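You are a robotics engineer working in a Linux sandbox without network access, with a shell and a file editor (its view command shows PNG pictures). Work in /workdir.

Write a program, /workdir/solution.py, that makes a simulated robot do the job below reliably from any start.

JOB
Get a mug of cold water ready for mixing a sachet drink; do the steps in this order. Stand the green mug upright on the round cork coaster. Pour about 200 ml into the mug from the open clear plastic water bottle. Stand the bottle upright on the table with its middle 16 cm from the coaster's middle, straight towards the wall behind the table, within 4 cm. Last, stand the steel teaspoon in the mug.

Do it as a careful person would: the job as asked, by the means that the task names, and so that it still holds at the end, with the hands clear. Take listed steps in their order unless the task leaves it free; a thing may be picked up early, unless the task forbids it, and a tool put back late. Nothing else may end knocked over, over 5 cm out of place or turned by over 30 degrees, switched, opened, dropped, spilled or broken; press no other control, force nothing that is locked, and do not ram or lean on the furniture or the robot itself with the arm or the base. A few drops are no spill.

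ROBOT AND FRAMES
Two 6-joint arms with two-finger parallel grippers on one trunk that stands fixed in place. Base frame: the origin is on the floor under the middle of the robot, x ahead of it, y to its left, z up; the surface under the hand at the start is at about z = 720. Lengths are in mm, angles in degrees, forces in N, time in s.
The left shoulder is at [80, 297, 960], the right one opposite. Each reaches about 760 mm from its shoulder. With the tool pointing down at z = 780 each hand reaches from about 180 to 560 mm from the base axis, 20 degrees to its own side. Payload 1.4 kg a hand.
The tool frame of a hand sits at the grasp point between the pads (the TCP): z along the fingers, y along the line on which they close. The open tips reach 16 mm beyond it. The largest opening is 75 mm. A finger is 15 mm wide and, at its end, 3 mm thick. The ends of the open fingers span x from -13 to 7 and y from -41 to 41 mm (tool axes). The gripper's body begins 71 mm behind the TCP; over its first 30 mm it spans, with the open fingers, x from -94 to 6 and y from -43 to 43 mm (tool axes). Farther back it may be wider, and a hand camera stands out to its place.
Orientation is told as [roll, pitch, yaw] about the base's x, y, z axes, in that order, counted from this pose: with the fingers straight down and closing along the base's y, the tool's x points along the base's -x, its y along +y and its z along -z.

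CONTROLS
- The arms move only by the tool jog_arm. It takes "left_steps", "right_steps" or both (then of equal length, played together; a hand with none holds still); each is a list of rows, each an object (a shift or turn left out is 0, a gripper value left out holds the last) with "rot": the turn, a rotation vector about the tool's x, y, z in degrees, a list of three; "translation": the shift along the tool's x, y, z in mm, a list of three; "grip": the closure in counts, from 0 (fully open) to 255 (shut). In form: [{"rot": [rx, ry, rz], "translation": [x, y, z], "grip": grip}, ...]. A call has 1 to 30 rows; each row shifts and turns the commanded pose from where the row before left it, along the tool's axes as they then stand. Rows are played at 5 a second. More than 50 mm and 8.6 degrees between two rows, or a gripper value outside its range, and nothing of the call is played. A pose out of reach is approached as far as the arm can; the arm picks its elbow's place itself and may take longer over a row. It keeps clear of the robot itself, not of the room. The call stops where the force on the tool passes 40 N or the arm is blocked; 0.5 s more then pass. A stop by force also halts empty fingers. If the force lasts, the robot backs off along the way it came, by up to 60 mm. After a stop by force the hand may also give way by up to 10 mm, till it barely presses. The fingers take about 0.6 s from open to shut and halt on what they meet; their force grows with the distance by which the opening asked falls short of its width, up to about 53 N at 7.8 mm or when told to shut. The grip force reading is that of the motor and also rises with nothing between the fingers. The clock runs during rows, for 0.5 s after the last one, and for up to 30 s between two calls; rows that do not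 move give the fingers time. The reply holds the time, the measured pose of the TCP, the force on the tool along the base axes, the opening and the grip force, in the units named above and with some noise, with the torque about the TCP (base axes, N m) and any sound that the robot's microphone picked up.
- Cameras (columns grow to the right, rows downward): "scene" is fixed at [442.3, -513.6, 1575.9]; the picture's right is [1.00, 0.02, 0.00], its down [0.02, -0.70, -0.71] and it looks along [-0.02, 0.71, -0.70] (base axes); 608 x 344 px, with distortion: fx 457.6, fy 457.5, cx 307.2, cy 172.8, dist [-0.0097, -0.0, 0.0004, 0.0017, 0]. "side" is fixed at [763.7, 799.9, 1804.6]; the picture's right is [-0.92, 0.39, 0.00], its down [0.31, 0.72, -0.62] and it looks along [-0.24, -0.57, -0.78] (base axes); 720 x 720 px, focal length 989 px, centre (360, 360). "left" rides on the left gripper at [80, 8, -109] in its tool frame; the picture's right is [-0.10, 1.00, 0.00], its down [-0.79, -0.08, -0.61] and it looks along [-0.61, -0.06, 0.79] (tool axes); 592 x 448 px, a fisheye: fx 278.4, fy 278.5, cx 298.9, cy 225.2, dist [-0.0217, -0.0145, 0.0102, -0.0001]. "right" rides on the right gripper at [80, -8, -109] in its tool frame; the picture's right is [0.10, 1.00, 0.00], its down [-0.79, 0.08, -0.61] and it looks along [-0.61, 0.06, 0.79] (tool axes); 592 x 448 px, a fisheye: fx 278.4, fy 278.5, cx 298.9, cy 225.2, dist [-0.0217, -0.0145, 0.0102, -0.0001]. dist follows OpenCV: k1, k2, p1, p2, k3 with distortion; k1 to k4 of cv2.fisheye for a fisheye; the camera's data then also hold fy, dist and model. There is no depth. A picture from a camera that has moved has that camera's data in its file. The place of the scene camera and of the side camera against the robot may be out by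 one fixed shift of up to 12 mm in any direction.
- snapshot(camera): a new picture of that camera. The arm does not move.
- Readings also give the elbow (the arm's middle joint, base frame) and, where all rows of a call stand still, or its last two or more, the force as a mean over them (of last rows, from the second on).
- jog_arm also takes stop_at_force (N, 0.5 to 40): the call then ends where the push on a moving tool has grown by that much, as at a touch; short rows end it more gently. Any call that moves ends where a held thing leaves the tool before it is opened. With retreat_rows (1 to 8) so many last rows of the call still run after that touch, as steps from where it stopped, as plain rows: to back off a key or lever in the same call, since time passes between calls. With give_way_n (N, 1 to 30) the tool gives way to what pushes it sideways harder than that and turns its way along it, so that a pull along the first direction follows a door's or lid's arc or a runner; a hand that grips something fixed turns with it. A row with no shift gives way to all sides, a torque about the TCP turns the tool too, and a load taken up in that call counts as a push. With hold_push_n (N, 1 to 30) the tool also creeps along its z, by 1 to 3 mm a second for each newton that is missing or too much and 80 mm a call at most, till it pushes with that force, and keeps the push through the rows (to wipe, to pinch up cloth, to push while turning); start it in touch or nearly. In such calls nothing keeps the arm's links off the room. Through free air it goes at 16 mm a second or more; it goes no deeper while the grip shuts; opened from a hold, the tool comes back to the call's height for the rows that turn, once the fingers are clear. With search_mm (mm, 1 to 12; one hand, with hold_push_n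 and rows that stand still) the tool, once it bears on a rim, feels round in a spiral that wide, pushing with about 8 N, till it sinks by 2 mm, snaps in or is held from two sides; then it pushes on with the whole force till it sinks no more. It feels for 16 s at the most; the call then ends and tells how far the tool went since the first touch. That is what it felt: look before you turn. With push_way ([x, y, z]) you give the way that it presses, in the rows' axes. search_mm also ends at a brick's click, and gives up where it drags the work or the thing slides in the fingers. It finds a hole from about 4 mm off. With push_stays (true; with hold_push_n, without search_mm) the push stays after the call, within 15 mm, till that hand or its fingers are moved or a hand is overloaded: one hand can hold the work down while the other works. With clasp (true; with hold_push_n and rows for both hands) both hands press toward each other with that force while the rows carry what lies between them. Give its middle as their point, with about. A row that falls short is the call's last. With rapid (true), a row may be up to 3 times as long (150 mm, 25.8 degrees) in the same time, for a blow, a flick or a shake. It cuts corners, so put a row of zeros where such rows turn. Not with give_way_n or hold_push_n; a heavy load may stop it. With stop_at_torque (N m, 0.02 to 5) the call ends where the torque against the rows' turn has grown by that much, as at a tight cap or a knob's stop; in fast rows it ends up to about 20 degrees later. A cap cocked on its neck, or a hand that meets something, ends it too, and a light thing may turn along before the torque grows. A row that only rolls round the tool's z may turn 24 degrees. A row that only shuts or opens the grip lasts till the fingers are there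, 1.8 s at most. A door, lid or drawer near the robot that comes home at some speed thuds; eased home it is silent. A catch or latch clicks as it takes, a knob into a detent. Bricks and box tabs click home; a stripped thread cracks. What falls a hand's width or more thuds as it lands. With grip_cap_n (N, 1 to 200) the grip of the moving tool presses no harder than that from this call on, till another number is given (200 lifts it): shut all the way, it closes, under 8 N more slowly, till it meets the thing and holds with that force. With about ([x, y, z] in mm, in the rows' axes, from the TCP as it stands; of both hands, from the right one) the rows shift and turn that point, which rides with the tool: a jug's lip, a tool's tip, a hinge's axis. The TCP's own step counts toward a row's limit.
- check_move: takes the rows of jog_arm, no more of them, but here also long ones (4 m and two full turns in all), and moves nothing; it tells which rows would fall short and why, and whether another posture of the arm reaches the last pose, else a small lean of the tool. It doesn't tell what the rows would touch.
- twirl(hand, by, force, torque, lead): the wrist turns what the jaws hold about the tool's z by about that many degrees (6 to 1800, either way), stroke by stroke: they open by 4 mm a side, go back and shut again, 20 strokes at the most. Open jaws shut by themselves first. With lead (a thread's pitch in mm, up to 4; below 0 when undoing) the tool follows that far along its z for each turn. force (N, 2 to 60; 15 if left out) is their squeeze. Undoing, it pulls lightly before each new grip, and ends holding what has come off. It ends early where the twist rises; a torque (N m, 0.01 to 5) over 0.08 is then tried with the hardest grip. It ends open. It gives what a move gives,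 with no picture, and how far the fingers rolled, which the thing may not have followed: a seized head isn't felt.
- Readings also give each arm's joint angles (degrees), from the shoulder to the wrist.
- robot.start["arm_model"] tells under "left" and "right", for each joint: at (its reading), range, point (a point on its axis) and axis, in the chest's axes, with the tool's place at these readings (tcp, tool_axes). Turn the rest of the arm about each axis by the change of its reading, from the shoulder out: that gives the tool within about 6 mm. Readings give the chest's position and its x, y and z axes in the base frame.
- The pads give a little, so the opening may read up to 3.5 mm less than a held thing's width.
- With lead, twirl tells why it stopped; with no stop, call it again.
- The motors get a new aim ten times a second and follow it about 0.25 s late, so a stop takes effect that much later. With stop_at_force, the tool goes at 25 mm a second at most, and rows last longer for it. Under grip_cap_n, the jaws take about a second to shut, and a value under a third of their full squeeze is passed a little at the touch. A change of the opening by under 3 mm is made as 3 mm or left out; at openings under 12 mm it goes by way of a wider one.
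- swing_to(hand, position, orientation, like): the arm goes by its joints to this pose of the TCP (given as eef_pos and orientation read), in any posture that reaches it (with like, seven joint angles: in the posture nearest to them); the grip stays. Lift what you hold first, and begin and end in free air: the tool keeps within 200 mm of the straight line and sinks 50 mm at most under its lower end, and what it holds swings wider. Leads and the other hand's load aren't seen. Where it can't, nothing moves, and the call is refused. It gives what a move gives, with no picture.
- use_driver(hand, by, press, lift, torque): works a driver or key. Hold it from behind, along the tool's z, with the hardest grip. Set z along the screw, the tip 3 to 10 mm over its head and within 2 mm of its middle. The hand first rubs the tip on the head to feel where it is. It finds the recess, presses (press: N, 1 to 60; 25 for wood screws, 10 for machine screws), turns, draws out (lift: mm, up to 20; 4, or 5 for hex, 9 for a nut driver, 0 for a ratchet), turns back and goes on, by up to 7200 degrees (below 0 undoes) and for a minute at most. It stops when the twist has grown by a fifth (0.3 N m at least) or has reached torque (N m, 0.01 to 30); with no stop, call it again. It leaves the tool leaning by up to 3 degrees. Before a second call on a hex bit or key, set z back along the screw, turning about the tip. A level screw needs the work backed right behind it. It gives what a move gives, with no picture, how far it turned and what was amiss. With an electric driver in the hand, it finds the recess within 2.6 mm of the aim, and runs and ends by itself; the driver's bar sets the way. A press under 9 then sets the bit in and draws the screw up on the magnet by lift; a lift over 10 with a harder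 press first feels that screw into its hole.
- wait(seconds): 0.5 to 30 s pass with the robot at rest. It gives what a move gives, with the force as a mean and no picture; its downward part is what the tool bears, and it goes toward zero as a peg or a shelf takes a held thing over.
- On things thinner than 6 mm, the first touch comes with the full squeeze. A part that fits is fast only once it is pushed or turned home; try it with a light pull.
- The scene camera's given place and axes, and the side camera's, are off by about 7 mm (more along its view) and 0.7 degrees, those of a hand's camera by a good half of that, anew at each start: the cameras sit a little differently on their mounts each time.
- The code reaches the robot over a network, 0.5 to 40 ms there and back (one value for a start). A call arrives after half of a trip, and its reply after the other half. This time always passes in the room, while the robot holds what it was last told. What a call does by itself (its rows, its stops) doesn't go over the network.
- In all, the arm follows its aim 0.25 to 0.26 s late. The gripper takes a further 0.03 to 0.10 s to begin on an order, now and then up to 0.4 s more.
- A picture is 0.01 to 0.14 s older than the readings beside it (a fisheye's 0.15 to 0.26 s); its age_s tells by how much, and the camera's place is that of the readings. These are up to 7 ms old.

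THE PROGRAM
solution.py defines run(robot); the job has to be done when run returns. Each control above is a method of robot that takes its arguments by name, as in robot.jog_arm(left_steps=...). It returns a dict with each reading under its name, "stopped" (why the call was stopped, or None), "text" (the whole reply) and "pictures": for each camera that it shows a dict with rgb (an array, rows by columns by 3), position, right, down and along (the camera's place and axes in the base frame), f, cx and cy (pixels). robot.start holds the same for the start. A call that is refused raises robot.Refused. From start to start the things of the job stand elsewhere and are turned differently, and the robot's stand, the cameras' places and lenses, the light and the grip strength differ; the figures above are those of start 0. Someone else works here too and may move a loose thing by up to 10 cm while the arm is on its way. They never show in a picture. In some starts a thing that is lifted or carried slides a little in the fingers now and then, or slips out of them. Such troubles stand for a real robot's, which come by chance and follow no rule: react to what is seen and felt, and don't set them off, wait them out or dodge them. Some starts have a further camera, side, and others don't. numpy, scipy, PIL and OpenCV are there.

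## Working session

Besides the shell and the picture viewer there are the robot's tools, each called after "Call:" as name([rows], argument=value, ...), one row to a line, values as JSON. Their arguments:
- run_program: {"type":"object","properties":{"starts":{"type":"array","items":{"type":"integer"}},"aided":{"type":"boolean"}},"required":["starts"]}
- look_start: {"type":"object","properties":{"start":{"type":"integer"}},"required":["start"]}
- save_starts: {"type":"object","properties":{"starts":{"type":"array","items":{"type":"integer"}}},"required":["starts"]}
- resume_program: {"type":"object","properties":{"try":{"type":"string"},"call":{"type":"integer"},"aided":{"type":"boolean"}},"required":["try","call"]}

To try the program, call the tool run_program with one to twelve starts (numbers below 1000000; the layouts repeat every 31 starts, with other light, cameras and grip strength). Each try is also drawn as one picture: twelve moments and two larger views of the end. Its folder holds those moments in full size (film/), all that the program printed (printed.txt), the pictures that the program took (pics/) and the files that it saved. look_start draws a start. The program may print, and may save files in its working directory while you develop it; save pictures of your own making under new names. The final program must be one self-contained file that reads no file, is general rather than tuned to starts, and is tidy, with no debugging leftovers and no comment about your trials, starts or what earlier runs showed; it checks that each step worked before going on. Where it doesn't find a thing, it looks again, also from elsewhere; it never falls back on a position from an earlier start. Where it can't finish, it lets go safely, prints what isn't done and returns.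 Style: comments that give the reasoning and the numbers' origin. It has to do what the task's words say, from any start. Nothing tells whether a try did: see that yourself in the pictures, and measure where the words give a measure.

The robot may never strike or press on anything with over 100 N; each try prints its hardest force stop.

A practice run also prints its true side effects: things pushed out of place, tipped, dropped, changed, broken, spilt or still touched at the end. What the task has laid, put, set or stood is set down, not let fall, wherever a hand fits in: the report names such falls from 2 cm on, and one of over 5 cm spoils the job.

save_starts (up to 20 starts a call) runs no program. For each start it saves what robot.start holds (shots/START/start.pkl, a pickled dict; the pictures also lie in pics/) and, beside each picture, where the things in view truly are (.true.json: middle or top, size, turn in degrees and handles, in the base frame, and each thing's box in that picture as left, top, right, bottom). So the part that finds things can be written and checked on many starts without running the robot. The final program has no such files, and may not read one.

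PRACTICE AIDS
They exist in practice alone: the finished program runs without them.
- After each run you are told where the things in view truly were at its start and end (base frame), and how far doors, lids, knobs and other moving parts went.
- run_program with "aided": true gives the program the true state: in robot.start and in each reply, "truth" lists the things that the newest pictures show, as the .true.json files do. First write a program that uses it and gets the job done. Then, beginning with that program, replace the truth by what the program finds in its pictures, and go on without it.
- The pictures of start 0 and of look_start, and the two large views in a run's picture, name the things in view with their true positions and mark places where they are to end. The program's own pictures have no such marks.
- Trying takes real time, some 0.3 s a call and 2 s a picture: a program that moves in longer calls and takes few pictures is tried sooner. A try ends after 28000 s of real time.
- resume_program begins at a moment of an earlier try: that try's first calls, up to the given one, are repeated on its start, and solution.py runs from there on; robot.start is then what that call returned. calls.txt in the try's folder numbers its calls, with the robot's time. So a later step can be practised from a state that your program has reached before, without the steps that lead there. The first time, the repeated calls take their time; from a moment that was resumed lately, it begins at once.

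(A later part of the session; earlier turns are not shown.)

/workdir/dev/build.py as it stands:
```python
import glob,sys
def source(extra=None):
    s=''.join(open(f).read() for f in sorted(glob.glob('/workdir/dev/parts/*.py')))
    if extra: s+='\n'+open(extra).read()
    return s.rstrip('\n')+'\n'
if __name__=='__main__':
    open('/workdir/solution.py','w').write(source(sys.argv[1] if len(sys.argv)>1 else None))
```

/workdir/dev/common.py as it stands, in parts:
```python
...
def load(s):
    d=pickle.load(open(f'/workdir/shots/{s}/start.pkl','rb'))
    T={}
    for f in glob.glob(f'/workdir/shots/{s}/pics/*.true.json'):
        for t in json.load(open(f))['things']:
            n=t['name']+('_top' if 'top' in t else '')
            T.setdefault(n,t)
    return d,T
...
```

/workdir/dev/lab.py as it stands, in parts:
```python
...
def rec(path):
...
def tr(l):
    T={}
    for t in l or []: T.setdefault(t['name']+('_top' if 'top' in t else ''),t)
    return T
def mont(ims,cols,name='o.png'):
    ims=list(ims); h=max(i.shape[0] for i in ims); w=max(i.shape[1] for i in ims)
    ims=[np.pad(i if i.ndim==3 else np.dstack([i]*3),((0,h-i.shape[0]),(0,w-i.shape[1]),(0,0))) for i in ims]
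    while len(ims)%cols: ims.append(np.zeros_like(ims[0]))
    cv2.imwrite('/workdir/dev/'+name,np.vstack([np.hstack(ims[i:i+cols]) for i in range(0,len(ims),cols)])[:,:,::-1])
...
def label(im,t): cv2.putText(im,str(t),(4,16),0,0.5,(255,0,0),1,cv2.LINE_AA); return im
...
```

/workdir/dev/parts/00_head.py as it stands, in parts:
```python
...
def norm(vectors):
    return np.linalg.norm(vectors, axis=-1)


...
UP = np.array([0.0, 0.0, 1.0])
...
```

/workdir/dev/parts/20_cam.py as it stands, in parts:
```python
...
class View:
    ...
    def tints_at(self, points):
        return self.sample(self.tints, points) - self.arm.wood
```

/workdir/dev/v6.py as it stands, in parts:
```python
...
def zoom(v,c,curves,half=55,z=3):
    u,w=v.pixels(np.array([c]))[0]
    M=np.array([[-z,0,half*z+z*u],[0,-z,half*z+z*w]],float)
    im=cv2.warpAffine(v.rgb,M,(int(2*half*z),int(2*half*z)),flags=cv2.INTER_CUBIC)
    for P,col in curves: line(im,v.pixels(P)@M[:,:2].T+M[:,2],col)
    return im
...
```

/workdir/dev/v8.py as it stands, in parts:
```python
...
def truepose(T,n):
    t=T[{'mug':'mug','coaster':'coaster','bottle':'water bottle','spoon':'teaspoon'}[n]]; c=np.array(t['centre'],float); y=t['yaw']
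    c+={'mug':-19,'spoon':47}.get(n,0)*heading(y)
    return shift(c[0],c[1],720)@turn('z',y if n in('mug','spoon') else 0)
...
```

```bash
cd /workdir/dev && cat parts/70_job* ; cat hooks.py r1.py mk.sh lab.py
```

```text
# ----------------------------------------------------------------------- handling

HEADINGS = np.arange(-180, 180, 7.5)
CARRY_HEIGHT = 22.0  # clears the spoon and a bottle's cap, and is no great fall


def pitched(degrees):
    """The tool pointing down, then tipped towards +x; its camera is underneath."""
    return turn("y", -degrees) @ DOWN


def all_round(place):
    return shift(*place) @ turn("z", HEADINGS)


class Workplace:
    """The arms and the things, and the moves that all steps are made of."""

    def __init__(self, robot):
        self.arms = left, right = Arm(robot, "left"), Arm(robot, "right")
        left.other, right.other = right, left
        self.things = make_mug(), make_coaster(), make_bottle(), make_spoon()
        self.mug, self.coaster, self.bottle, self.spoon = self.things

    def take_stock(self):
        views = survey(self.arms)
        for arm in self.arms:
            learn_wood(arm, views)
        for thing in self.things:
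            thing.pose, clarity = thing.search(views, np.arange(230, 800, 7), np.arange(-500, 550, 7), TABLE_Z)
            print(thing.name, thing.place, bearing(thing.pose[:3, 0]), clarity)

    def solids(self, *but):
        """What stands about, but for these things and those in a hand."""
        but = [*but, *(arm.held for arm in self.arms)]
        return np.vstack([solids_of(thing) for thing in self.things if thing not in but])

    def way(self, arm, goal):
        return route(arm, goal, self.solids(), upright=arm.held in (self.mug, self.bottle))

    def travel(self, arm, goals, within=1.5):
        """Goes to the first of the goal poses that a way leads to; tells which that was."""
        for index, goal in enumerate(goals[:12]):
            path = self.way(arm, goal)
            if path is not None:
                arm.move(path, 120 if arm.held else 200, within)
                return index
        raise Trouble(f"no clear way for the {self.name_of(arm)}")

    def name_of(self, arm):
        return arm.held.name if arm.held else f"{arm.name} hand"

    def park(self, arm):
        if abs(arm.joints - PARK).max() > 5:
            self.travel(arm, [arm.forward(PARK)], within=None)

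    def spot(self, thing, views, reach=130):
        """Looks for a thing round where it was; tells whether it is there."""
        steps = np.arange(-reach, reach + 1, 5)
        pose, clarity = thing.search(views, thing.place[0] + steps, thing.place[1] + steps, thing.place[2])
        print("spot", thing.name, pose[:3, 3] - thing.place, bearing(pose[:3, 0]), round(clarity, 2))
        if clarity > thing.clear:
            if thing is self.mug:
                pose = shift(*(pose[:3, 3] - thing.place)) @ thing.pose
            thing.pose = pose
        return clarity > thing.clear

    def feel_hold(self, arm, views):
        """Finds how the held thing now lies between the pads."""
        thing = arm.held

        def nudges(step):
            x, z, tip = grid(*[[0, -step, step]] * 3)
            return inv(arm.in_hand) @ shift(x, 0, z) @ turn("y", 0.6 * tip) @ arm.in_hand

        tool = views[0].tool
        pose = thing.polish(views, tool @ arm.in_hand, nudges)
        change = inv(tool) @ pose @ inv(arm.in_hand)
        print("hold", thing.name, change[:3, 3], turn_vector(change), round(thing.clarity(views, pose), 2), arm.width)
        return inv(tool) @ pose

    def pick(self, thing, plan, opening, force, widths):
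        """Takes a thing by the best of plan's (score, arm, grasp pose, pose to come from)."""
        for _ in range(5):
            options = sorted((option for option in plan() if option[0] > 0), key=lambda option: -option[0])
            if not options:
                raise Trouble(f"no way to take hold of the {thing.name}")
            arm = options[0][1]
            options = [option for option in options if option[1] is arm]
            self.park(arm.other)
            _, _, grasp, start = options[self.travel(arm, [option[3] for option in options])]
            print(thing.name, arm.name, options[0][0], arm.inverse(grasp))
            was = thing.pose
            self.spot(thing, [arm.look()])
            if norm(thing.place - was[:3, 3]) > 12:
                continue
            grasp, start = thing.pose @ inv(was) @ [grasp, start]
            if opening < OPENING:
                arm.grip(opening)
            arm.move(arm.line(start, grasp), 60, within=1.0)
            print("at grasp", (inv(grasp) @ arm.pose)[:3, 3], arm.read("contact_force"))
            arm.look()
            arm.grip(0, force)
            print("closed", arm.width, arm.read("finger_force"), (inv(grasp) @ arm.pose)[:3, 3])
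            if widths[0] < arm.width < widths[1]:
                arm.held, arm.in_hand, arm.borne = thing, inv(arm.pose) @ thing.pose, 0.0
                self.feel_hold(arm, [arm.look()])
                lift = arm.line(shift(z=CARRY_HEIGHT) @ arm.pose)
                arm.bear(1.0, lift[0] / 2 + arm.joints / 2)
                arm.move(lift, 40, within=2.0)
                thing.mass = arm.weigh()
                print("mass", thing.mass)
                print("lifted", (arm.pose @ arm.in_hand)[:3, 3], arm.trim)
                self.feel_hold(arm, [arm.look()])
                return arm
            arm.grip(opening)
            arm.move(arm.line(start), 60)
            arm.grip(OPENING)
        raise Trouble(f"could not get hold of the {thing.name}")

    def put(self, arm, place, retreat, opening, liking):
        """Stands the held thing on a place, lets go, and backs off by `retreat` (in the tool's frame)."""
        thing = arm.held
        tools = all_round(place) @ inv(arm.in_hand)
        above = shift(z=CARRY_HEIGHT) @ tools
        solids = self.solids()
        scores = np.minimum(merit(arm, np.stack([tools, tools @ retreat], 1), solids, opening),
                            merit(arm, above[:, None], solids, arm.width, arm.held_balls()))
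        order = np.argsort(-(scores + liking - 0.03 * norm(turn_vector(inv(arm.pose) @ tools))))
        order = order[scores[order] > 0]
        goal = all_round(place)[order[self.travel(arm, above[order])]]
        print("above", (arm.pose @ arm.in_hand)[:3, 3], arm.trim, arm.read("contact_force"))
        self.feel_hold(arm, [arm.look()])
        tool = goal @ inv(arm.in_hand)
        arm.move(arm.line(shift(z=8) @ tool), 40, within=1.0)
        print("near", (arm.pose @ arm.in_hand)[:3, 3], arm.trim, arm.read("contact_force"))
        arm.move(arm.line(shift(z=1) @ tool), 20)
        print("down", (arm.pose @ arm.in_hand)[:3, 3], arm.read("contact_force"))
        arm.bear(0.0, arm.inverse(shift(z=-1) @ tool))
        print("down", (arm.pose @ arm.in_hand)[:3, 3], arm.read("contact_force"))
        thing.pose, arm.held, arm.trim = goal, None, 0 * arm.trim
        arm.grip(opening)
        print("open", (arm.pose @ arm.in_hand)[:3, 3], arm.read("contact_force"))
        arm.move(arm.line(tool @ retreat), 60)
        arm.grip(OPENING)
        self.spot(thing, [arm.look()])

    def watch(self, arm, target, side, distances=(260, 310, 360), rises=(50, 58)):
        """Brings a camera to look down on a target, if it can from towards the heading `side`."""
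        away, spin, distance, rise = grid(np.arange(-180, 180, 15), [0, -30, 30, -60, 60], distances, rises)
        # The fingers stand in the middle of the picture, so the target is held 22 degrees beside them.
        poses = (shift(*target) @ turn("z", side + 180 + away) @ turn("y", rise - 90) @ turn("z", spin)
                 @ shift(z=distance) @ pitched(22 - 37.6) @ shift(*-arm.mount[:3, 3]))
        scores = merit(arm, poses[:, None], self.solids(), OPENING) - 0.08 * abs(away) - 0.04 * distance + 30
        order = np.argsort(-scores)
        k = order[self.travel(arm, poses[order[scores[order] > 0]], within=None)]
        print("watch", away[k], spin[k], distance[k], rise[k])


# ------------------------------------------------------------------------ the job

# The more the hand is pitched, the longer the chord that a finger cuts in the mug, so the
# less deep it goes. (pitch, the TCP's depth under the rim, its lead that centres the chord)
RIM_GRIPS = [(25, 15, -2), (38, 12, 0), (50, 9, 2), (62, 6, 4)]


class Job(Workplace):

    def mug_goal(self):
        return self.coaster.place + COASTER_HEIGHT * UP

    def plan_mug(self):
        """The mug is wider than the jaws open, so they pinch its wall, from above."""
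        body = solids_of(self.mug)
        body[0, 3] -= 60  # one finger goes inside
        others, lifts = self.solids(self.mug), shift(z=np.array([0.0, 50.0]))
        for arm, (pitch, depth, ahead), side in itertools.product(self.arms, RIM_GRIPS, (-1, 1)):
            grip = shift(ahead, 35 * side, MUG_HEIGHT - depth) @ pitched(pitch)
            picks, puts = (lifts @ (all_round(place) @ grip)[:, None] for place in (self.mug.place, self.mug_goal()))
            turns = abs((HEADINGS[:, None] - HEADINGS + 180) % 360 - 180)
            then = (merit(arm, puts, others, 48) - 0.04 * turns).max(1)
            scores = np.minimum(merit(arm, picks, np.vstack([others, body]), 48), then) - 0.1 * pitch + 10
            yield from ((score, arm, *poses) for score, poses in zip(scores, picks))

    def place_mug(self):
        arm = self.pick(self.mug, self.plan_mug, 48, 200, (1.5, 20))
        retreat = shift(*(50 * UP @ arm.pose[:3, :3]))
        self.put(arm, self.mug_goal(), retreat, 48, -2 * heading(HEADINGS)[:, 0])

    def bottle_goal(self):
        return self.coaster.place + [160, 0, 0]

    def pouring(self, way, spin, tilt):
        """The bottle's pose as it is tilted towards the heading `way`, turned by `spin` about its axis."""
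        cos, sin = np.cos(np.radians(tilt)), np.sin(np.radians(tilt))
        back = 12 + 1.6 * np.maximum(45 - tilt, 0)
        up = np.maximum(MUG_HEIGHT + 22 + 0.7 * np.maximum(85 - tilt, 0), BOTTLE_HEIGHT * cos + 19 * sin + CARRY_HEIGHT)
        return (shift(*self.mug.place) @ turn("z", way) @ shift(-back, 0, up)
                @ turn("y", tilt) @ shift(-13, 0, -BOTTLE_HEIGHT) @ turn("z", spin))

    def pouring_merits(self, arm, grip):
        way, spin = grid(np.arange(-180, 180, 15), [-60, -45, -30, 30, 45, 60])
        poses = self.pouring(way[:, None], spin[:, None], np.array([0, 20, 40, 55, 72, 84, 96.0])) @ grip
        return way, spin, merit(arm, poses, self.solids(self.bottle), 64, self.bottle.balls_at(inv(grip)))

    def plan_bottle(self):
        others, backs = self.solids(self.bottle), shift(np.array([0.0, -40.0, -75.0]))
        grip = shift(-4, 0, 105) @ pitched(75)
        for arm in self.arms:
            picks, puts = (all_round(place)[:, None] @ backs @ grip for place in (self.bottle.place, self.bottle_goal()))
            later = min(merit(arm, puts, others, OPENING).max(), self.pouring_merits(arm, grip)[2].max() + 10)
            scores = merit(arm, picks, others, OPENING)
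            scores = np.minimum(scores, later) + 0.1 * scores - arm.side
            yield from ((score, arm, poses[0], poses[-1]) for score, poses in zip(scores, picks))

    def pour(self):
        arm = self.pick(self.bottle, self.plan_bottle, OPENING, 25, (50, 70))
        grip = inv(arm.in_hand)
        facing = turn("z", -bearing(grip[:3, 2]))
        arm.in_hand, grip = arm.in_hand @ inv(facing), facing @ grip
        way, spin, scores = self.pouring_merits(arm, grip)
        starts = self.pouring(way, spin, 0 * way) @ grip
        order = np.argsort(-(scores - 0.02 * norm(turn_vector(inv(arm.pose) @ starts)) - 0.01 * norm(starts[:, :3, 3] - arm.pose[:3, 3])))
        k = order[self.travel(arm, starts[order[scores[order] > 0]])]
        print("pour", way[k], spin[k], scores[k], arm.weigh())
        self.feel_hold(arm, [arm.look()])

        def tilt(a, b, speed):
            arm.move(arm.inverse(self.pouring(way[k], spin[k], np.linspace(a, b, 2 + int(abs(b - a) / 2))[1:]) @ grip), speed, within=1.5)

        tilt(0, 66, 100)
        self.watch(arm.other, self.mug.place + 80 * UP, way[k])
        TAG[0] = "pour"
        self.feel_hold(arm, [arm.look(), arm.other.look()])
        for a in range(66, 88, 2):
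            tilt(a, a + 2, 20)
            arm.other.look()
            arm.reply = arm.robot.wait(seconds=2)
            print(a + 2, np.degrees(np.arccos((arm.pose @ arm.in_hand)[2, 2])), arm.read("mean force"), arm.read("moment"), arm.reply["text"][-100:] if "sound" in arm.reply["text"] else "")
            arm.other.look()
        arm.look()
        tilt(88, 66, 60)
        arm.other.look()
        TAG[0] = "after"
        self.park(arm.other)
        tilt(66, 0, 100)
        self.bottle.mass = arm.weigh()
        arm.trim = 0 * arm.trim
        print("mass", self.bottle.mass)
        self.feel_hold(arm, [arm.look()])
        return arm

    def stand_bottle(self, arm):
        self.put(arm, self.bottle_goal(), shift(*(-75 * unit(arm.pose[:3, 2] * [1, 1, 0]) @ arm.pose[:3, :3])), OPENING, 0)
import pickle, time
class Rec:
    def __init__(s,robot): s.r=robot; s.log=[]; s.Refused=robot.Refused; s.start=robot.start
    def __getattr__(s,n):
        def f(**k):
            o=getattr(s.r,n)(**k); s.log.append((n,k,o)); return o
        return f
VIEWS=[]
_vi=View.__init__
def _vi2(s,arm,pic):
    _vi(s,arm,pic); VIEWS.append(dict(name=arm.name,joints=s.joints,pic=pic,tag=TAG[0],width=arm.width,truth=arm.reply.get('truth'),clock=arm.reply['clock'],held=arm.held and arm.held.name,in_hand=arm.in_hand,other=(arm.other.held and arm.other.held.name,arm.other.pose@arm.other.in_hand) if hasattr(arm,'other') else None))
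View.__init__=_vi2
TAG=['survey']
def dump(robot,arms,**k):
    pickle.dump(dict(start=robot.start,views=VIEWS,calls=CALLS,arms={a.name:dict(offsets=a.offsets,mount=a.mount,base=a.base,field=getattr(a,'field',None)) for a in arms},
      log=[(n,kk,{a:b for a,b in o.items() if a!='pictures'}) for n,kk,o in robot.log],**k),open('rec.pkl','wb'))
np.set_printoptions(precision=2,suppress=True,linewidth=200)
CALLS=[]
_ac=Arm.call
def _ac2(s,rows,**k):
    o=_ac(s,rows,**k)
    CALLS.append(dict(name=s.name,aim=inverse(s.side,s.aim),read=s.read('joint angles')[JOINTS],motion=s.motion.copy(),tau=torques(s.side,s.joints,s.load),trim=s.trim.copy(),n=len(rows),tag=TAG[0],held=s.held and s.held.name,pose=s.pose,in_hand=s.in_hand,force=s.read('contact_force'),stopped=o,clock=s.reply['clock'],width=s.width))
    if o: print('STOPPED',o)
    return o
Arm.call=_ac2
def run(robot):
    robot=Rec(robot); job=Job(robot)
    try:
        job.take_stock(); TAG[0]='mug'
        job.place_mug(); TAG[0]='bottle'
        for arm in job.arms: job.park(arm)
        arm=job.pour()
        job.stand_bottle(arm)
        job.park(arm)
    finally: dump(robot,job.arms,things={t.name:t.pose for t in job.things})
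#!/bin/bash
cd /workdir/dev; cat hooks.py $1 > /tmp/extra.py; python build.py /tmp/extra.py; python -c "import ast;ast.parse(open('/workdir/solution.py').read())"
import pickle,glob,json,numpy as np,cv2,types,sys
import build
S=types.ModuleType('S'); exec(compile(build.source(),'solution_src','exec'),S.__dict__)
globals().update({k:v for k,v in S.__dict__.items() if not k.startswith('__')})
np.set_printoptions(precision=2,suppress=True,linewidth=200)
class FA: pass
def rec(path):
    D=pickle.load(open(f'/workdir/runs/{path}/rec.pkl','rb')); arms={}
    for n,a in D['arms'].items():
        o=S.Arm.__new__(S.Arm); o.base=np.eye(4); o.held=None; o.__dict__.update(a); o.name=n; o.side=1 if n=='left' else -1; arms[n]=o
    V=[]
    for v in D['views']:
        a=arms[v['name']]; a.bent_joints=lambda v=v:v['joints']; a.reply={a.name+'_grip_width':v['width']}; w=S.View(a,v['pic']); w.tag=v['tag']; w.truth=tr(v['truth']); w.clock=v['clock']; w.extra=v; V.append(w)
    for a in arms.values(): S.learn_wood(a,[v for v in V if v.tag=='survey'])
    return D,arms,V
def tr(l):
    T={}
    for t in l or []: T.setdefault(t['name']+('_top' if 'top' in t else ''),t)
    return T
def mont(ims,cols,name='o.png'):
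    ims=list(ims); h=max(i.shape[0] for i in ims); w=max(i.shape[1] for i in ims)
    ims=[np.pad(i if i.ndim==3 else np.dstack([i]*3),((0,h-i.shape[0]),(0,w-i.shape[1]),(0,0))) for i in ims]
    while len(ims)%cols: ims.append(np.zeros_like(ims[0]))
    cv2.imwrite('/workdir/dev/'+name,np.vstack([np.hstack(ims[i:i+cols]) for i in range(0,len(ims),cols)])[:,:,::-1])
def line(im,uv,col=(255,0,0),closed=False): cv2.polylines(im,[np.int32(np.asarray(uv)*16)],closed,col,1,cv2.LINE_AA,4)
def label(im,t): cv2.putText(im,str(t),(4,16),0,0.5,(255,0,0),1,cv2.LINE_AA); return im
def circ(c,r,n=48): return np.asarray(c,float)+r*heading(np.linspace(0,360,n))
```

```bash
cd /workdir && ls runs runs/012_start3 && cat runs/012_start3/printed.txt && cat dev/v10.py dev/v12.py dev/v6.py dev/f1.py dev/f2.py
```

```text
runs:
003_start0
004_start1
004_start10
004_start3
005_start1
005_start10
005_start3
005_start4
006_start1
007_start3
008_start1
008_start10
008_start17
008_start4
009_start1
010_start1
011_start3
012_start3

runs/012_start3:
calls.txt
film
film.png
pics
printed.txt
rec.pkl
solution.py
calibrated on 3408 matches, 0.46 px left over
mug [656.54 -11.43 720.  ] -108.5 0.5253536667436215
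coaster [467.5  63.5 720. ] 0.0 0.43998573416782216
bottle [ 489.  -125.5  720. ] 0.0 0.26308351344716135
spoon [590.91 241.99 720.  ] -39.50000000000002 0.4712076199203523
mug left 50.38682534151381 [23.99 70.51 46.86 12.84 91.26  0.81]
spot mug [ 3.15 -2.58  0.  ] -111.50000000000001 0.82
at grasp [0.15 0.9  0.27] [0.1 0.3 2.3]
closed 7.3 52.9 [-2.64 -1.54 -0.09]
hold mug [-5.13  0.    4.35] [ 0.  -2.7  0. ] 0.63 7.3
solution.py:359: RuntimeWarning: divide by zero encountered in divide
  print("weigh", yields, slope, yields / slope)
weigh [-0.1   1.79  0.24  3.47  0.23 -0.67] [ 0.    4.6   2.85  8.59  1.14 -1.45] [-inf 0.39 0.09 0.4  0.2  0.46]
mass 0.3871414075225056
lifted [658.21 -14.6  750.76] [ 0.02 -1.12  1.74 -0.61  0.16 -0.09]
hold mug [-5.02  0.    4.39] [-0.  -2.4  0. ] 0.59 7.3
above [467.23  63.71 747.72] [-0.34  0.28 -0.57  0.63 -0.    0.05] [-4.5  2.2 -2.1]
hold mug [-5.03  0.    4.98] [-0.  -2.1  0. ] 0.63 7.3
near [467.75  63.71 733.65] [-0.23  0.2   0.29  0.03  0.1   0.21] [ 0.3 -0.3  0.1]
down [468.83  63.41 727.97] [ 0.3 -1.3  1.3]
down [468.4   60.92 728.32] [0.5 1.2 5. ]
open [468.05  61.97 726.76] [-0.8  0.1  2.4]
spot mug [12.41 -8.15  0.  ] -106.50000000000001 0.75
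bottle right 49.27081503461198 [ 12.67  40.59 131.81 -65.32  58.66  -8.4 ]
spot bottle [-4.5 44.   0. ] 0.0 0.1
at grasp [ 1.05 -0.76  1.42] [ 0.6 -0.4 -0.7]
closed 57.6 20.8 [ 0.68 -1.01  1.49]
hold bottle [0.39 0.   7.83] [ 0.  -2.7 -0. ] 0.23 57.2
weigh [0.04 1.67 0.73 4.82 0.35 0.06] [ 0.    3.27  2.17 11.11  1.38 -0.12] [  inf  0.51  0.34  0.43  0.25 -0.48]
mass 0.43062433766144675
lifted [ 487.71 -123.62  739.79] [ 0.01 -0.05  0.04 -0.05 -0.05 -0.02]
hold bottle [-0.08 -0.    7.8 ] [ 0.  -3.3 -0. ] 0.22 57.2
weigh [-0.2   1.51  1.19  5.46 -0.32  0.17] [ 0.    3.44  2.39 12.57 -0.04 -0.12] [ -inf  0.44  0.5   0.43  7.39 -1.4 ]
pour 0.0 45.0 35.24568337227225 0.4356704200457028
hold bottle [ 1.92 -0.    1.91] [ 0.  -3.9 -0. ] 0.37 57.2
watch 120.0 60.0 260.0 50.0
hold bottle [1.76 0.   1.82] [-0. -3. -0.] 0.47 57.2
68 67.84782037946086 [-3.78 -1.99 -2.98] [-0.08 -0.19  0.02] 
70 69.98845143529195 [-4.24 -2.24 -3.3 ] [-0.06 -0.16  0.04] 
72 71.91933473473297 [-3.29 -1.86 -2.69] [-0.11 -0.14  0.04] 
74 74.09214105774468 [ 1.75  0.96 -3.18] [-0.06 -0.09 -0.01] 
76 75.79338127485939 [-4.38 -2.07 -2.99] [-0.04 -0.09  0.02] 
78 77.7282015756442 [-4.68 -2.18 -3.03] [-0.1  -0.15  0.02] 
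80 80.22158909646639 [-4.73 -2.14 -2.99] [-0.09 -0.11 -0.01] 
82 82.10231108928933 [-4.88 -2.16 -3.05] [-0.07 -0.16  0.01] 
84 84.2309453438048 [-5.12 -2.04 -2.4 ] [-0.12 -0.06 -0.05] 
86 86.26177783174302 [-3.01 -1.59 -2.1 ] [-0.06  0.01 -0.04] 
88 87.74538964237935 [-5.02 -1.98 -1.91] [-0.09 -0.09 -0.05] 
weigh [ 0.06  0.77  0.64  3.64 -0.16  0.14] [ 0.    3.43  2.38 12.56 -0.07 -0.09] [  inf  0.22  0.27  0.29  2.36 -1.46]
mass 0.2880070987223497
hold bottle [ 0.99  0.   12.04] [ 0.  -0.9  0. ] 0.34 57.2
above [627.65  64.55 742.99] [ 0.1   0.76  0.52  1.13 -0.1  -0.29] [-0.7 -1.1  0. ]
hold bottle [ 0.8  -0.    2.22] [-0.  -7.5  0. ] 0.22 57.2
near [626.87  63.92 725.57] [-0.02  0.12  0.08  1.15 -0.4  -0.42] [ 1.4  0.6 -3.1]
down [627.2   63.25 724.35] [-8.1 -3.2 -0.2]
down [623.21  62.76 716.7 ] [-1.  -1.   2.9]
open [625.2   62.14 717.27] [-4.6 -2.9  2.1]
spot bottle [-86.5  31.5   0. ] 0.0 0.29
from lab import *
TH=dict(mug=make_mug(),coaster=make_coaster(),bottle=make_bottle(),spoon=make_spoon())
def draw(im,v,th,pose,col=(255,0,0)):
    e=apply(inv(pose),[v.eye])[0]
    P=apply(pose@turn('z',bearing(e)),th.facing[:,1])
    if th.fixed is not None: P=np.vstack([P,apply(pose,th.fixed[:,1])])
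    for u in v.pixels(P): cv2.circle(im,tuple(np.int32(u*16)),20,col,-1,cv2.LINE_AA,4)
def show(v,i=''):
    im=v.rgb.copy(); im=np.uint8((im*(190/np.percentile(im,97))).clip(0,255))
    for c in cv2.findContours(v.clear_field().astype(np.uint8),cv2.RETR_LIST,cv2.CHAIN_APPROX_NONE)[0]: line(im,c[:,0],(0,255,255))
    if v.extra.get('held'): draw(im,v,TH[v.extra['held']],v.tool@v.extra['in_hand'])
    o=v.extra.get('other')
    if o and o[0]: draw(im,v,TH[o[0]],o[1],(255,0,255))
    return label(im[::-1,::-1].copy(),f'{i} {v.tag} {v.arm.name} {v.clock:.0f}')
if __name__=='__main__':
    D,arms,V=rec(sys.argv[1]); idx=eval(sys.argv[2]) if len(sys.argv)>2 else range(22,len(V))
    mont([show(V[i],i) for i in idx if i<len(V)],3)
from lab import *
from v6 import zoom
D,arms,V=rec(sys.argv[1]); m=D['things']['mug'][:3,3]
P=[v for v in V if v.tag=='pour' and not v.extra['held']]
mont([label(zoom(v,m+95*UP,[],half=55,z=4),f"{v.clock:.0f} {np.degrees(np.arccos(v.extra['other'][1][2,2])):.1f}") for v in P[eval(sys.argv[2])]],4)
from lab import *
exec(open('v4.py').read().split('ims=[]')[0])
def zoom(v,c,curves,half=55,z=3):
    u,w=v.pixels(np.array([c]))[0]
    M=np.array([[-z,0,half*z+z*u],[0,-z,half*z+z*w]],float)
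    im=cv2.warpAffine(v.rgb,M,(int(2*half*z),int(2*half*z)),flags=cv2.INTER_CUBIC)
    for P,col in curves: line(im,v.pixels(P)@M[:,:2].T+M[:,2],col)
    return im
if __name__=='__main__':
  ims=[]
  for r in ['008_start1']:
    D,arms,V=rec(r); T=tr(D['start']['truth']); yaw=T['mug']['yaw']; m=np.array(T['mug']['centre'])-19*heading(yaw); m[2]=720
    Sh.round_marks=np.concatenate([flanks(GREEN,39,np.arange(10,90,8)),edge(GREEN,hoop(37.5,95,70,10),UP),edge(GREEN,hoop(38,2,60,10),-UP)])
    for i,v in enumerate(V):
      if np.isfinite(v.tints_at(m+np.array([[0,0,0],[0,0,95]]))).all():
        x=climb(lambda X,st: np.nansum(contrasts(v,Sh,shift(X[:,0],X[:,1],720),max(st,1.5)),1),m[:2],[4,2,1,.5,.25]); c=np.r_[x,720]
        print(i,x-m[:2],np.nanmean(contrasts(v,Sh,shift(*c)[None],1.5)))
        ims.append(label(zoom(v,m+45*UP,[(circ(m+95*UP,39),(255,0,0)),(circ(m,39),(255,0,0)),(circ(c+95*UP,39),(0,0,255))]),i))
  mont(ims[:18],6)
from lab import *
from common import load
from v8 import truepose
import time
class FArm(S.Arm):
    def __init__(s,side):
        s.side=side; s.name='left' if side>0 else 'right'; s.offsets=np.zeros(6); s.base=np.eye(4); s.held=None; s.q=PARK.copy(); s.w=75.; s.in_hand=np.eye(4); s.borne=0
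        s.mount=shift(80,8*side,-109)@turn('y',-37.6)@turn('z',90)
    joints=property(lambda s:s.q); width=property(lambda s:s.w)
def world(k):
    d,T=load(k); L,R=FArm(1),FArm(-1); L.other,R.other=R,L
    th=dict(mug=make_mug(),coaster=make_coaster(),bottle=make_bottle(),spoon=make_spoon())
    for n,t in th.items(): t.pose=truepose(T,n)
    return (L,R),th,T
def hand(az,pitch): return turn('z',az)@turn('y',-pitch)@DOWN
if __name__=='__main__':
  AZ=np.arange(-120,121,10.)
  for k in range(31):
    try: arms,th,T=world(k)
    except KeyError as e: print(k,'missing',e); continue
    mug,coaster,bottle,spoon=th.values(); out=f'{k:2d} m{mug.place[:2].round()} c{coaster.place[:2]} b{bottle.place[:2]}'
    rest=np.vstack([solids_of(t) for t in (coaster,bottle,spoon)])
    def ms(pose): s=solids_of(mug,pose); s[0,3]-=35; return s
    for a in arms:
        best=(-1e3,)
        for pitch in (20,35,50,62):
            for side in (-1,1):
                def G(c): return shift(*c)@turn('z',AZ)@shift(0,37*side,95-8)@hand(0,pitch)
                up=shift(z=np.array([0,45.]))
                m1=merit(a,up@G(mug.place)[:,None],np.vstack([rest,ms(mug.pose)]),30)
                m2=merit(a,up@G(coaster.place+6*UP)[:,None],rest,30)
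                best=max(best,(min(m1.max(),m2.max())-pitch*.05,pitch,side,AZ[m1.argmax()],AZ[m2.argmax()]))
        out+=f' | {a.name[0]} '+(' '.join(f'{x:.0f}' for x in best) if best[0]>0 else '-')
    out+=' || '
    mp=coaster.pose@shift(z=6)@turn('z',180)
    rest=np.vstack([solids_of(coaster),solids_of(spoon),solids_of(mug,mp)])
    for a in arms:
        g=shift(-4,0,105)@hand(0,75)
        def G(c): return (shift(*c)@turn('z',AZ))[:,None]@shift(np.array([0,-40,-75,0]),0,np.array([0,0,0,25]))@g
        m1=merit(a,G(bottle.place),rest,75); m3=merit(a,G(coaster.place+[160,0,0]),rest,75)
        th_=np.array([0,20,40,55,70,80,95.]); late=(75-th_).clip(0)
        psi,sig=grid(np.arange(-180,180,15),np.arange(-90,91,15))
        B=(mp[None]@turn('z',psi-180))[:,None]@shift(-12-1.1*late,0,95+20+1.8*late)@turn('y',th_)@shift(-13,0,-213)@turn('z',sig)[:,None]
        m2=merit(a,B@g,rest,64,apply(inv(g),bottle.skin))
        out+=f' | {a.name[0]} '+' '.join(f'{m.max():.0f}({(m>0).sum()})' if m.max()>0 else '-' for m in (m1,m2,m3))+f' psi {psi[m2.argmax()]:.0f} sig {sig[m2.argmax()]:.0f}'
    print(out)
from f1 import *
def job(k):
    arms,th,T=world(k); J=Job.__new__(Job); J.arms=arms; J.things=tuple(th.values()); J.mug,J.coaster,J.bottle,J.spoon=J.things; return J
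if __name__=='__main__':
    J=job(3); J.mug.pose=J.coaster.pose@shift(z=6)@turn('z',-108)
    others, backs = J.solids(J.bottle), shift(np.array([0.0, -40.0, -75.0]))
    grip = shift(-4, 0, 105) @ pitched(75)
    for arm in J.arms:
        picks, puts = (all_round(place)[:, None] @ backs @ grip for place in (J.bottle.place, J.bottle_goal()))
        print(merit(arm,picks,others,75).max(),merit(arm,puts,others,75).max(),J.pouring_merits(arm,grip)[2].max())
        way, spin = grid(np.arange(-180, 180, 15), [-60, -45, -30, 30, 45, 60])
        poses = J.pouring(way[:, None], spin[:, None], np.array([0, 20, 40, 55, 72, 84, 96.0])) @ grip
        r=room(arm,arm.inverse(poses),others,64,J.bottle.balls_at(inv(grip))); print(r[np.argsort(-r.min(1))[:3]])
    D=pickle.load(open('/workdir/runs/011_start3/rec.pkl','rb'))
    for c in D['calls']:
        if c['tag']=='mug': print(c['n'],c['aim']-c['read'],c['motion'],c['tau'],c['force'])
```

View /workdir/start0/pics/000_side.png

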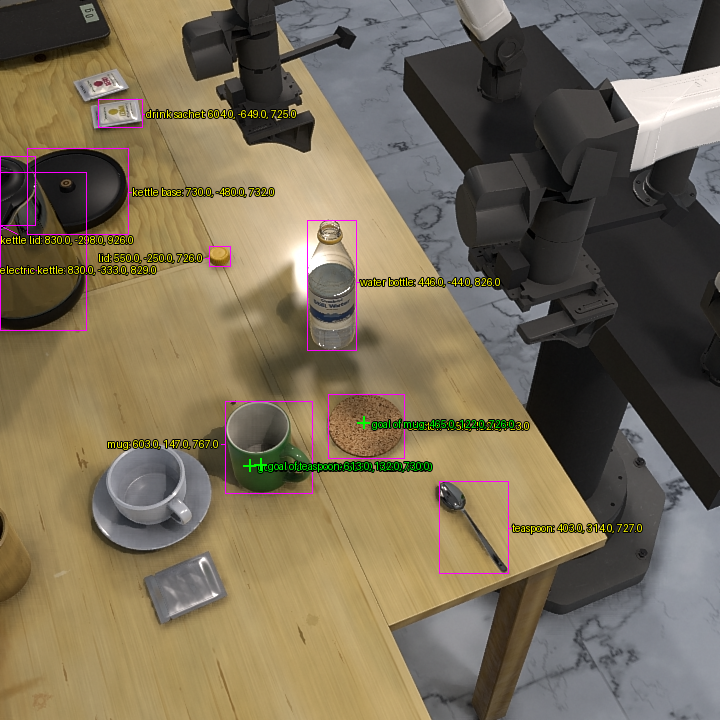

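```bash
cd /workdir/dev && cat common.py v8.py | head -80; python - <<'E'
from common import load
import numpy as np
for k in range(31):
    d,T=load(k)
    print(k,{n:np.round(t.get('centre',t.get('top'))[:2]).astype(int).tolist() for n,t in T.items() if n in('mug','coaster','cork coaster','water bottle','teaspoon','lid','electric kettle','cup','saucer','teacup')}, 'side' in d['pictures'])
print(T.keys())
E
```

```text
import pickle, json, glob, os, numpy as np, cv2
def load(s):
    d=pickle.load(open(f'/workdir/shots/{s}/start.pkl','rb'))
    T={}
    for f in glob.glob(f'/workdir/shots/{s}/pics/*.true.json'):
        for t in json.load(open(f))['things']:
            n=t['name']+('_top' if 'top' in t else '')
            T.setdefault(n,t)
    return d,T
def starts():
    return sorted(int(x) for x in os.listdir('/workdir/shots'))
from lab import *
import time
def truepose(T,n):
    t=T[{'mug':'mug','coaster':'coaster','bottle':'water bottle','spoon':'teaspoon'}[n]]; c=np.array(t['centre'],float); y=t['yaw']
    c+={'mug':-19,'spoon':47}.get(n,0)*heading(y)
    return shift(c[0],c[1],720)@turn('z',y if n in('mug','spoon') else 0)
def d(p,q): return np.r_[(p-q)[:2,3],(bearing(p[:3,0])-bearing(q[:3,0])+180)%360-180]
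if __name__=='__main__':
  for r in ['008_start1','008_start4','008_start17','008_start10']:
    D,arms,V=rec(r); T=tr(D['start']['truth'])
    for th in make_mug(),make_coaster(),make_bottle(),make_spoon():
        t=time.time(); p,c=th.search(V[:22],np.arange(230,800,7),np.arange(-500,550,7),720)
        print(r,th.name,d(p,truepose(T,th.name)),round(c,2),round(time.time()-t,1))
        o=[]
        for i,v in enumerate(V):
            if np.isfinite(th.contrasts(v,p[None],4)).mean()>0.6:
                q,c=th.search([v],p[0,3]+np.arange(-120,120,5),p[1,3]+np.arange(-120,120,5),720)
                # false: best elsewhere
                f=th.search([v],p[0,3]+np.arange(-120,120,5),p[1,3]+np.arange(-120,120,5)+(250 if p[1,3]<0 else -250),720)[1]
                o.append(f'{i}:{norm(d(q,p)[:2]):.0f}/{d(q,p)[2]:.0f}/{c*100:.0f}/{f*100:.0f}')
        print('   ',' '.join(o))
0 {'mug': [603, 147], 'water bottle': [446, -44], 'teaspoon': [403, 314], 'lid': [550, -250], 'coaster': [465, 122], 'electric kettle': [830, -333]} True
1 {'mug': [544, 112], 'water bottle': [377, -98], 'teaspoon': [434, 298], 'lid': [550, -200], 'coaster': [386, 32], 'electric kettle': [830, -283]} True
2 {'mug': [693, -19], 'water bottle': [504, -83], 'teaspoon': [497, 283], 'lid': [500, -150], 'coaster': [499, 93], 'electric kettle': [780, -233]} True
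3 {'mug': [651, -27], 'water bottle': [489, -123], 'teaspoon': [559, 275], 'coaster': [470, 67]} True
4 {'mug': [654, -228], 'water bottle': [495, -281], 'teaspoon': [352, 78], 'lid': [550, -200], 'coaster': [499, -59]} True
5 {'mug': [637, -152], 'water bottle': [504, -232], 'teaspoon': [506, 84], 'coaster': [464, -83], 'lid': [600, -250]} True
6 {'mug': [588, -57], 'water bottle': [462, -308], 'teaspoon': [379, 28], 'coaster': [422, -83], 'lid': [550, -250]} True
7 {'mug': [586, 266], 'water bottle': [436, 110], 'teaspoon': [588, 403], 'lid': [550, -200], 'coaster': [423, 259], 'electric kettle': [830, -283]} True
8 {'mug': [563, -100], 'water bottle': [383, -228], 'teaspoon': [393, 280], 'coaster': [394, -90], 'lid': [500, -200]} True
9 {'mug': [547, 58], 'water bottle': [377, -35], 'teaspoon': [477, 401], 'lid': [550, -200], 'coaster': [417, 222], 'electric kettle': [830, -283]} True
10 {'mug': [572, -55], 'water bottle': [394, -115], 'teaspoon': [367, 163], 'coaster': [410, -3], 'lid': [550, -200]} True
11 {'mug': [575, -32], 'water bottle': [412, -121], 'teaspoon': [439, 156], 'coaster': [432, 29], 'lid': [550, -250]} True
12 {'mug': [710, -186], 'water bottle': [456, -352], 'teaspoon': [584, 83], 'coaster': [470, -86], 'lid': [600, -200]} True
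13 {'mug': [690, -7], 'water bottle': [580, -94], 'teaspoon': [617, 299], 'coaster': [543, 59]} True
14 {'mug': [621, -18], 'water bottle': [388, -136], 'teaspoon': [555, 265], 'coaster': [352, 50], 'lid': [550, -200]} True
15 {'mug': [600, 179], 'water bottle': [457, 68], 'teaspoon': [423, 315], 'lid': [550, -200], 'coaster': [444, 215], 'electric kettle': [830, -283]} True
16 {'mug': [655, 29], 'water bottle': [492, -39], 'teaspoon': [521, 343], 'coaster': [523, 69], 'lid': [550, -150]} True
17 {'mug': [660, -221], 'water bottle': [434, -341], 'teaspoon': [510, 171], 'coaster': [445, -86], 'lid': [550, -250]} True
18 {'mug': [716, -12], 'water bottle': [461, -55], 'teaspoon': [512, 201], 'coaster': [449, 71]} True
19 {'mug': [558, -31], 'water bottle': [401, -112], 'teaspoon': [597, 358], 'coaster': [419, 62], 'lid': [550, -250]} True
20 {'mug': [539, 136], 'water bottle': [382, -141], 'teaspoon': [517, 288], 'lid': [550, -200], 'coaster': [397, 2], 'electric kettle': [830, -283]} True
21 {'mug': [718, -55], 'water bottle': [471, -244], 'teaspoon': [421, 0], 'coaster': [471, -143], 'lid': [550, -250]} True
22 {'mug': [507, -77], 'water bottle': [350, -217], 'teaspoon': [501, 213], 'coaster': [349, -7], 'lid': [550, -200]} True
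23 {'mug': [611, 16], 'water bottle': [432, -215], 'teaspoon': [397, 123], 'coaster': [419, -71], 'lid': [550, -200]} True
24 {'mug': [678, -35], 'water bottle': [419, -213], 'teaspoon': [370, 194], 'coaster': [439, 19]} True
25 {'mug': [596, 289], 'water bottle': [443, 50], 'teaspoon': [394, 430], 'lid': [550, -150], 'coaster': [421, 275], 'electric kettle': [830, -233]} True
26 {'mug': [600, 246], 'water bottle': [470, -72], 'teaspoon': [448, 297], 'lid': [550, -200], 'coaster': [446, 130], 'electric kettle': [830, -283]} True
27 {'mug': [421, 0], 'water bottle': [322, -65], 'teaspoon': [328, 286], 'lid': [550, -200], 'coaster': [297, 132], 'electric kettle': [830, -283]} True
28 {'mug': [597, 118], 'water bottle': [422, -37], 'teaspoon': [610, 306], 'lid': [550, -250], 'coaster': [418, 138], 'electric kettle': [830, -333]} True
29 {'mug': [712, -49], 'water bottle': [488, -122], 'teaspoon': [512, 180], 'coaster': [462, -10], 'lid': [500, -250]} True
30 {'mug': [608, 18], 'water bottle': [417, 8], 'teaspoon': [513, 368], 'lid': [550, -200], 'coaster': [424, 195], 'electric kettle': [830, -283]} True
dict_keys(['mug', 'coaster_top', 'water bottle', 'pale worktable top_top', 'teaspoon', 'lid', 'coaster', 'kettle base', 'drink sachet', 'tear strip', 'kettle lid', 'kettle switch', 'electric kettle'])
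```

```bash
cd /workdir/dev && python - <<'E'
from lab import *
D,arms,V=rec('012_start3')
for i,v in enumerate(V):
    if i>=22: print(i,v.tag,v.arm.name,v.extra['held'],round(v.clock),end=' | ')
E
python v10.py 012_start3 "[22,23,25,27,28,29,30,31,32]"
```

```text
22 mug left None 130 | 23 mug left None 135 | 24 mug left mug 137 | 25 mug left mug 146 | 26 mug left mug 154 | 27 mug left None 165 | 28 bottle right None 177 | 29 bottle right None 184 | 30 bottle right bottle 187 | 31 bottle right bottle 194 | 32 bottle right bottle 204 | 33 pour right bottle 214 | 34 pour left None 216 | 35 pour left None 218 | 36 pour left None 222 | 37 pour left None 224 | 38 pour left None 228 | 39 pour left None 230 | 40 pour left None 233 | 41 pour left None 238 | 42 pour left None 241 | 43 pour left None 244 | 44 pour left None 247 | 45 pour left None 250 | 46 pour left None 253 | 47 pour left None 256 | 48 pour left None 260 | 49 pour left None 262 | 50 pour left None 266 | 51 pour left None 269 | 52 pour left None 272 | 53 pour left None 277 | 54 pour left None 281 | 55 pour left None 283 | 56 pour left None 286 | 57 pour right bottle 288 | 58 pour left None 294 | 59 after right bottle 308 | 60 after right bottle 318 | 61 after right None 330 | 
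```

View /workdir/dev/o.png

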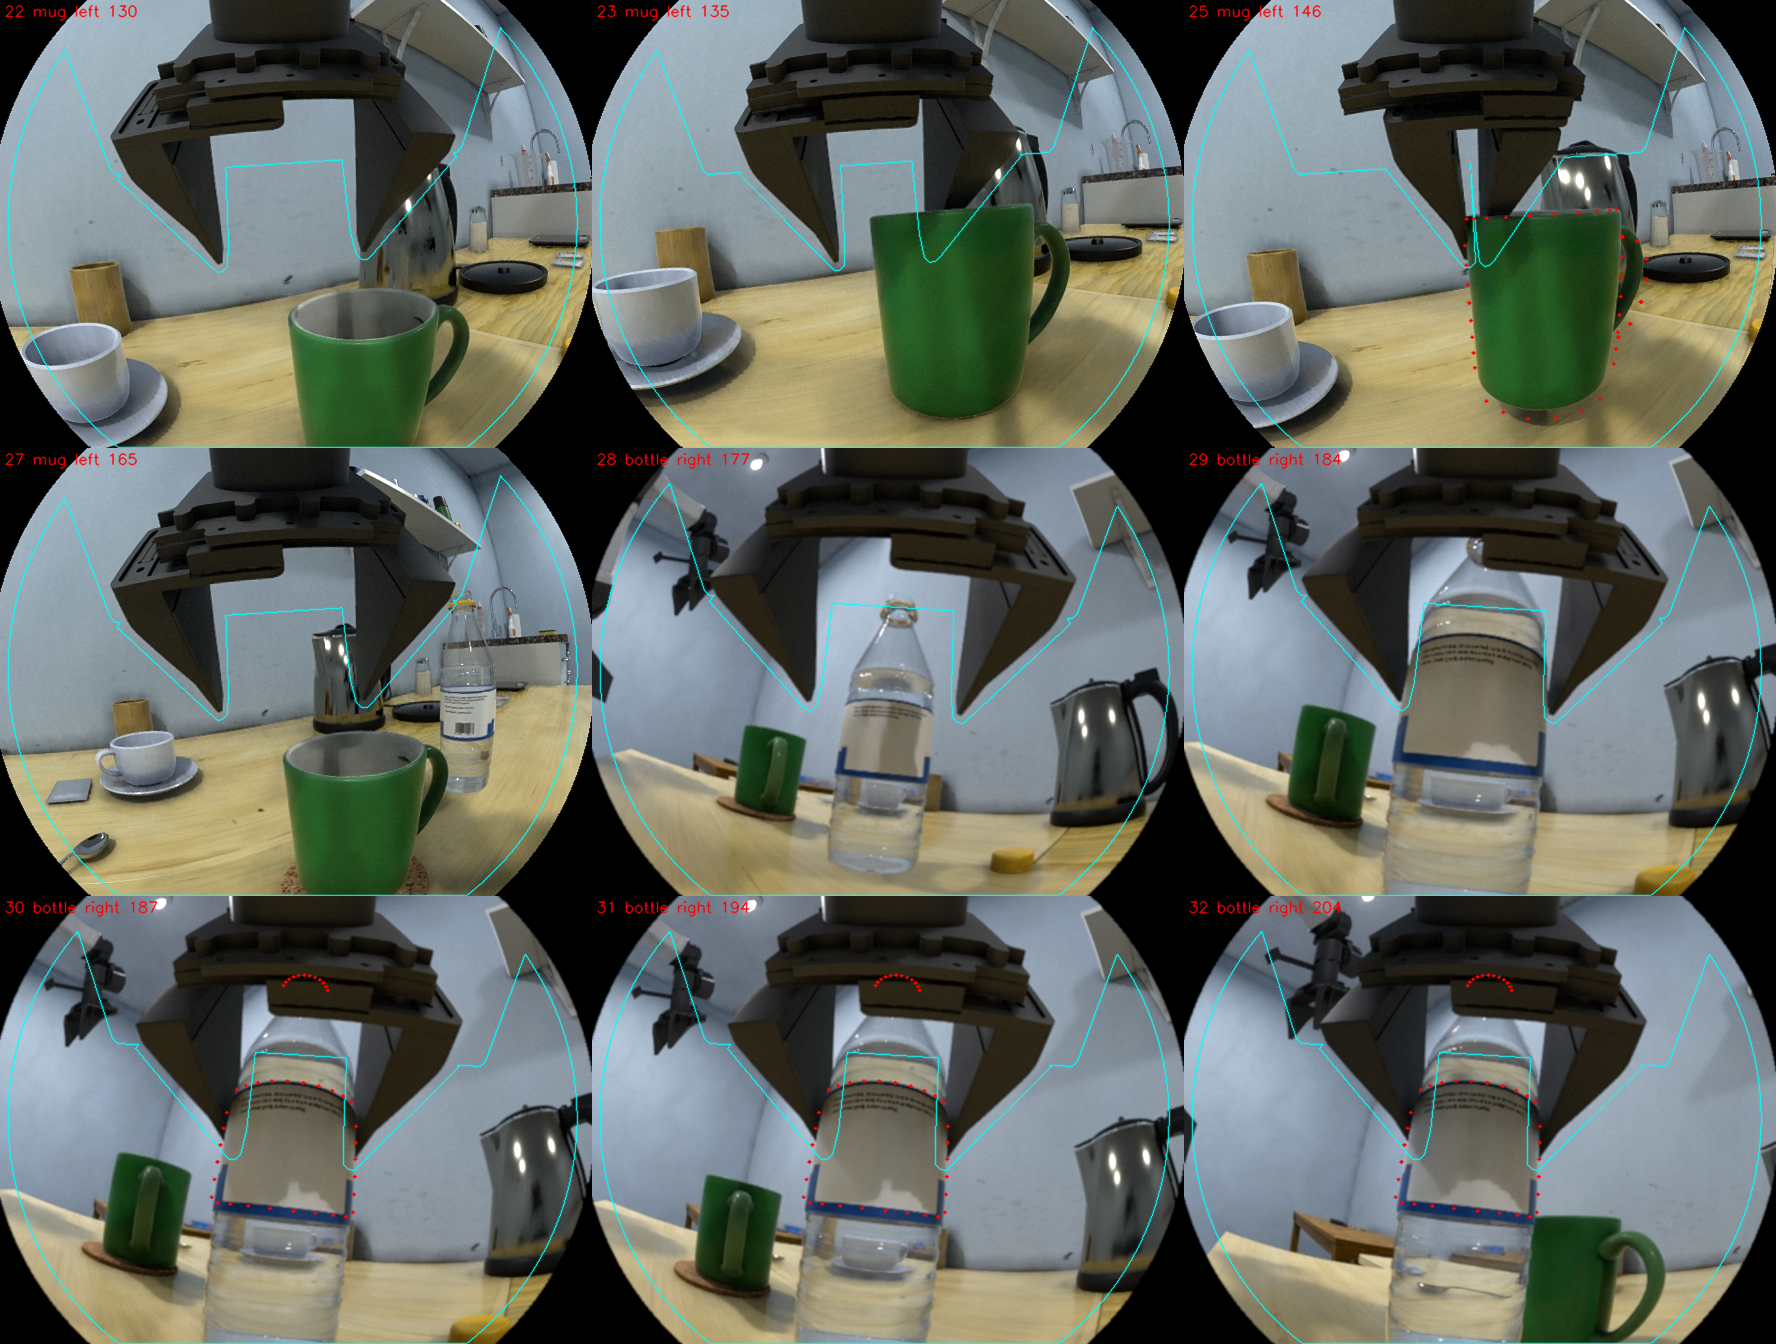

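```bash
cd /workdir/dev && cat > v13.py <<'E'
from lab import *
from v6 import zoom
from v8 import truepose
ims=[]
for r in ['008_start1','008_start4','008_start17','008_start10']:
    D,arms,V=rec(r); T=tr(D['start']['truth']); p=truepose(T,'bottle')[:3,3]
    c=[v for v in V if np.isfinite(v.tints_at(p+np.array([[0,0,60],[0,0,205]]))).all()]
    c.sort(key=lambda v:norm(v.eye-p-100*UP))
    for v in [c[int(i)] for i in np.linspace(0,len(c)-1,6)]:
        d=norm(v.eye-p-100*UP); half=int(278*125/d); 
        im=cv2.resize(zoom(v,p+115*UP,[],half=half,z=4),(300,300),interpolation=cv2.INTER_AREA)
        ims.append(label(im,f'{d:.0f} el {np.degrees(np.arcsin((v.eye[2]-820)/d)):.0f}'))
mont(ims,6)
E
python v13.py
```

```text
(no output)
```

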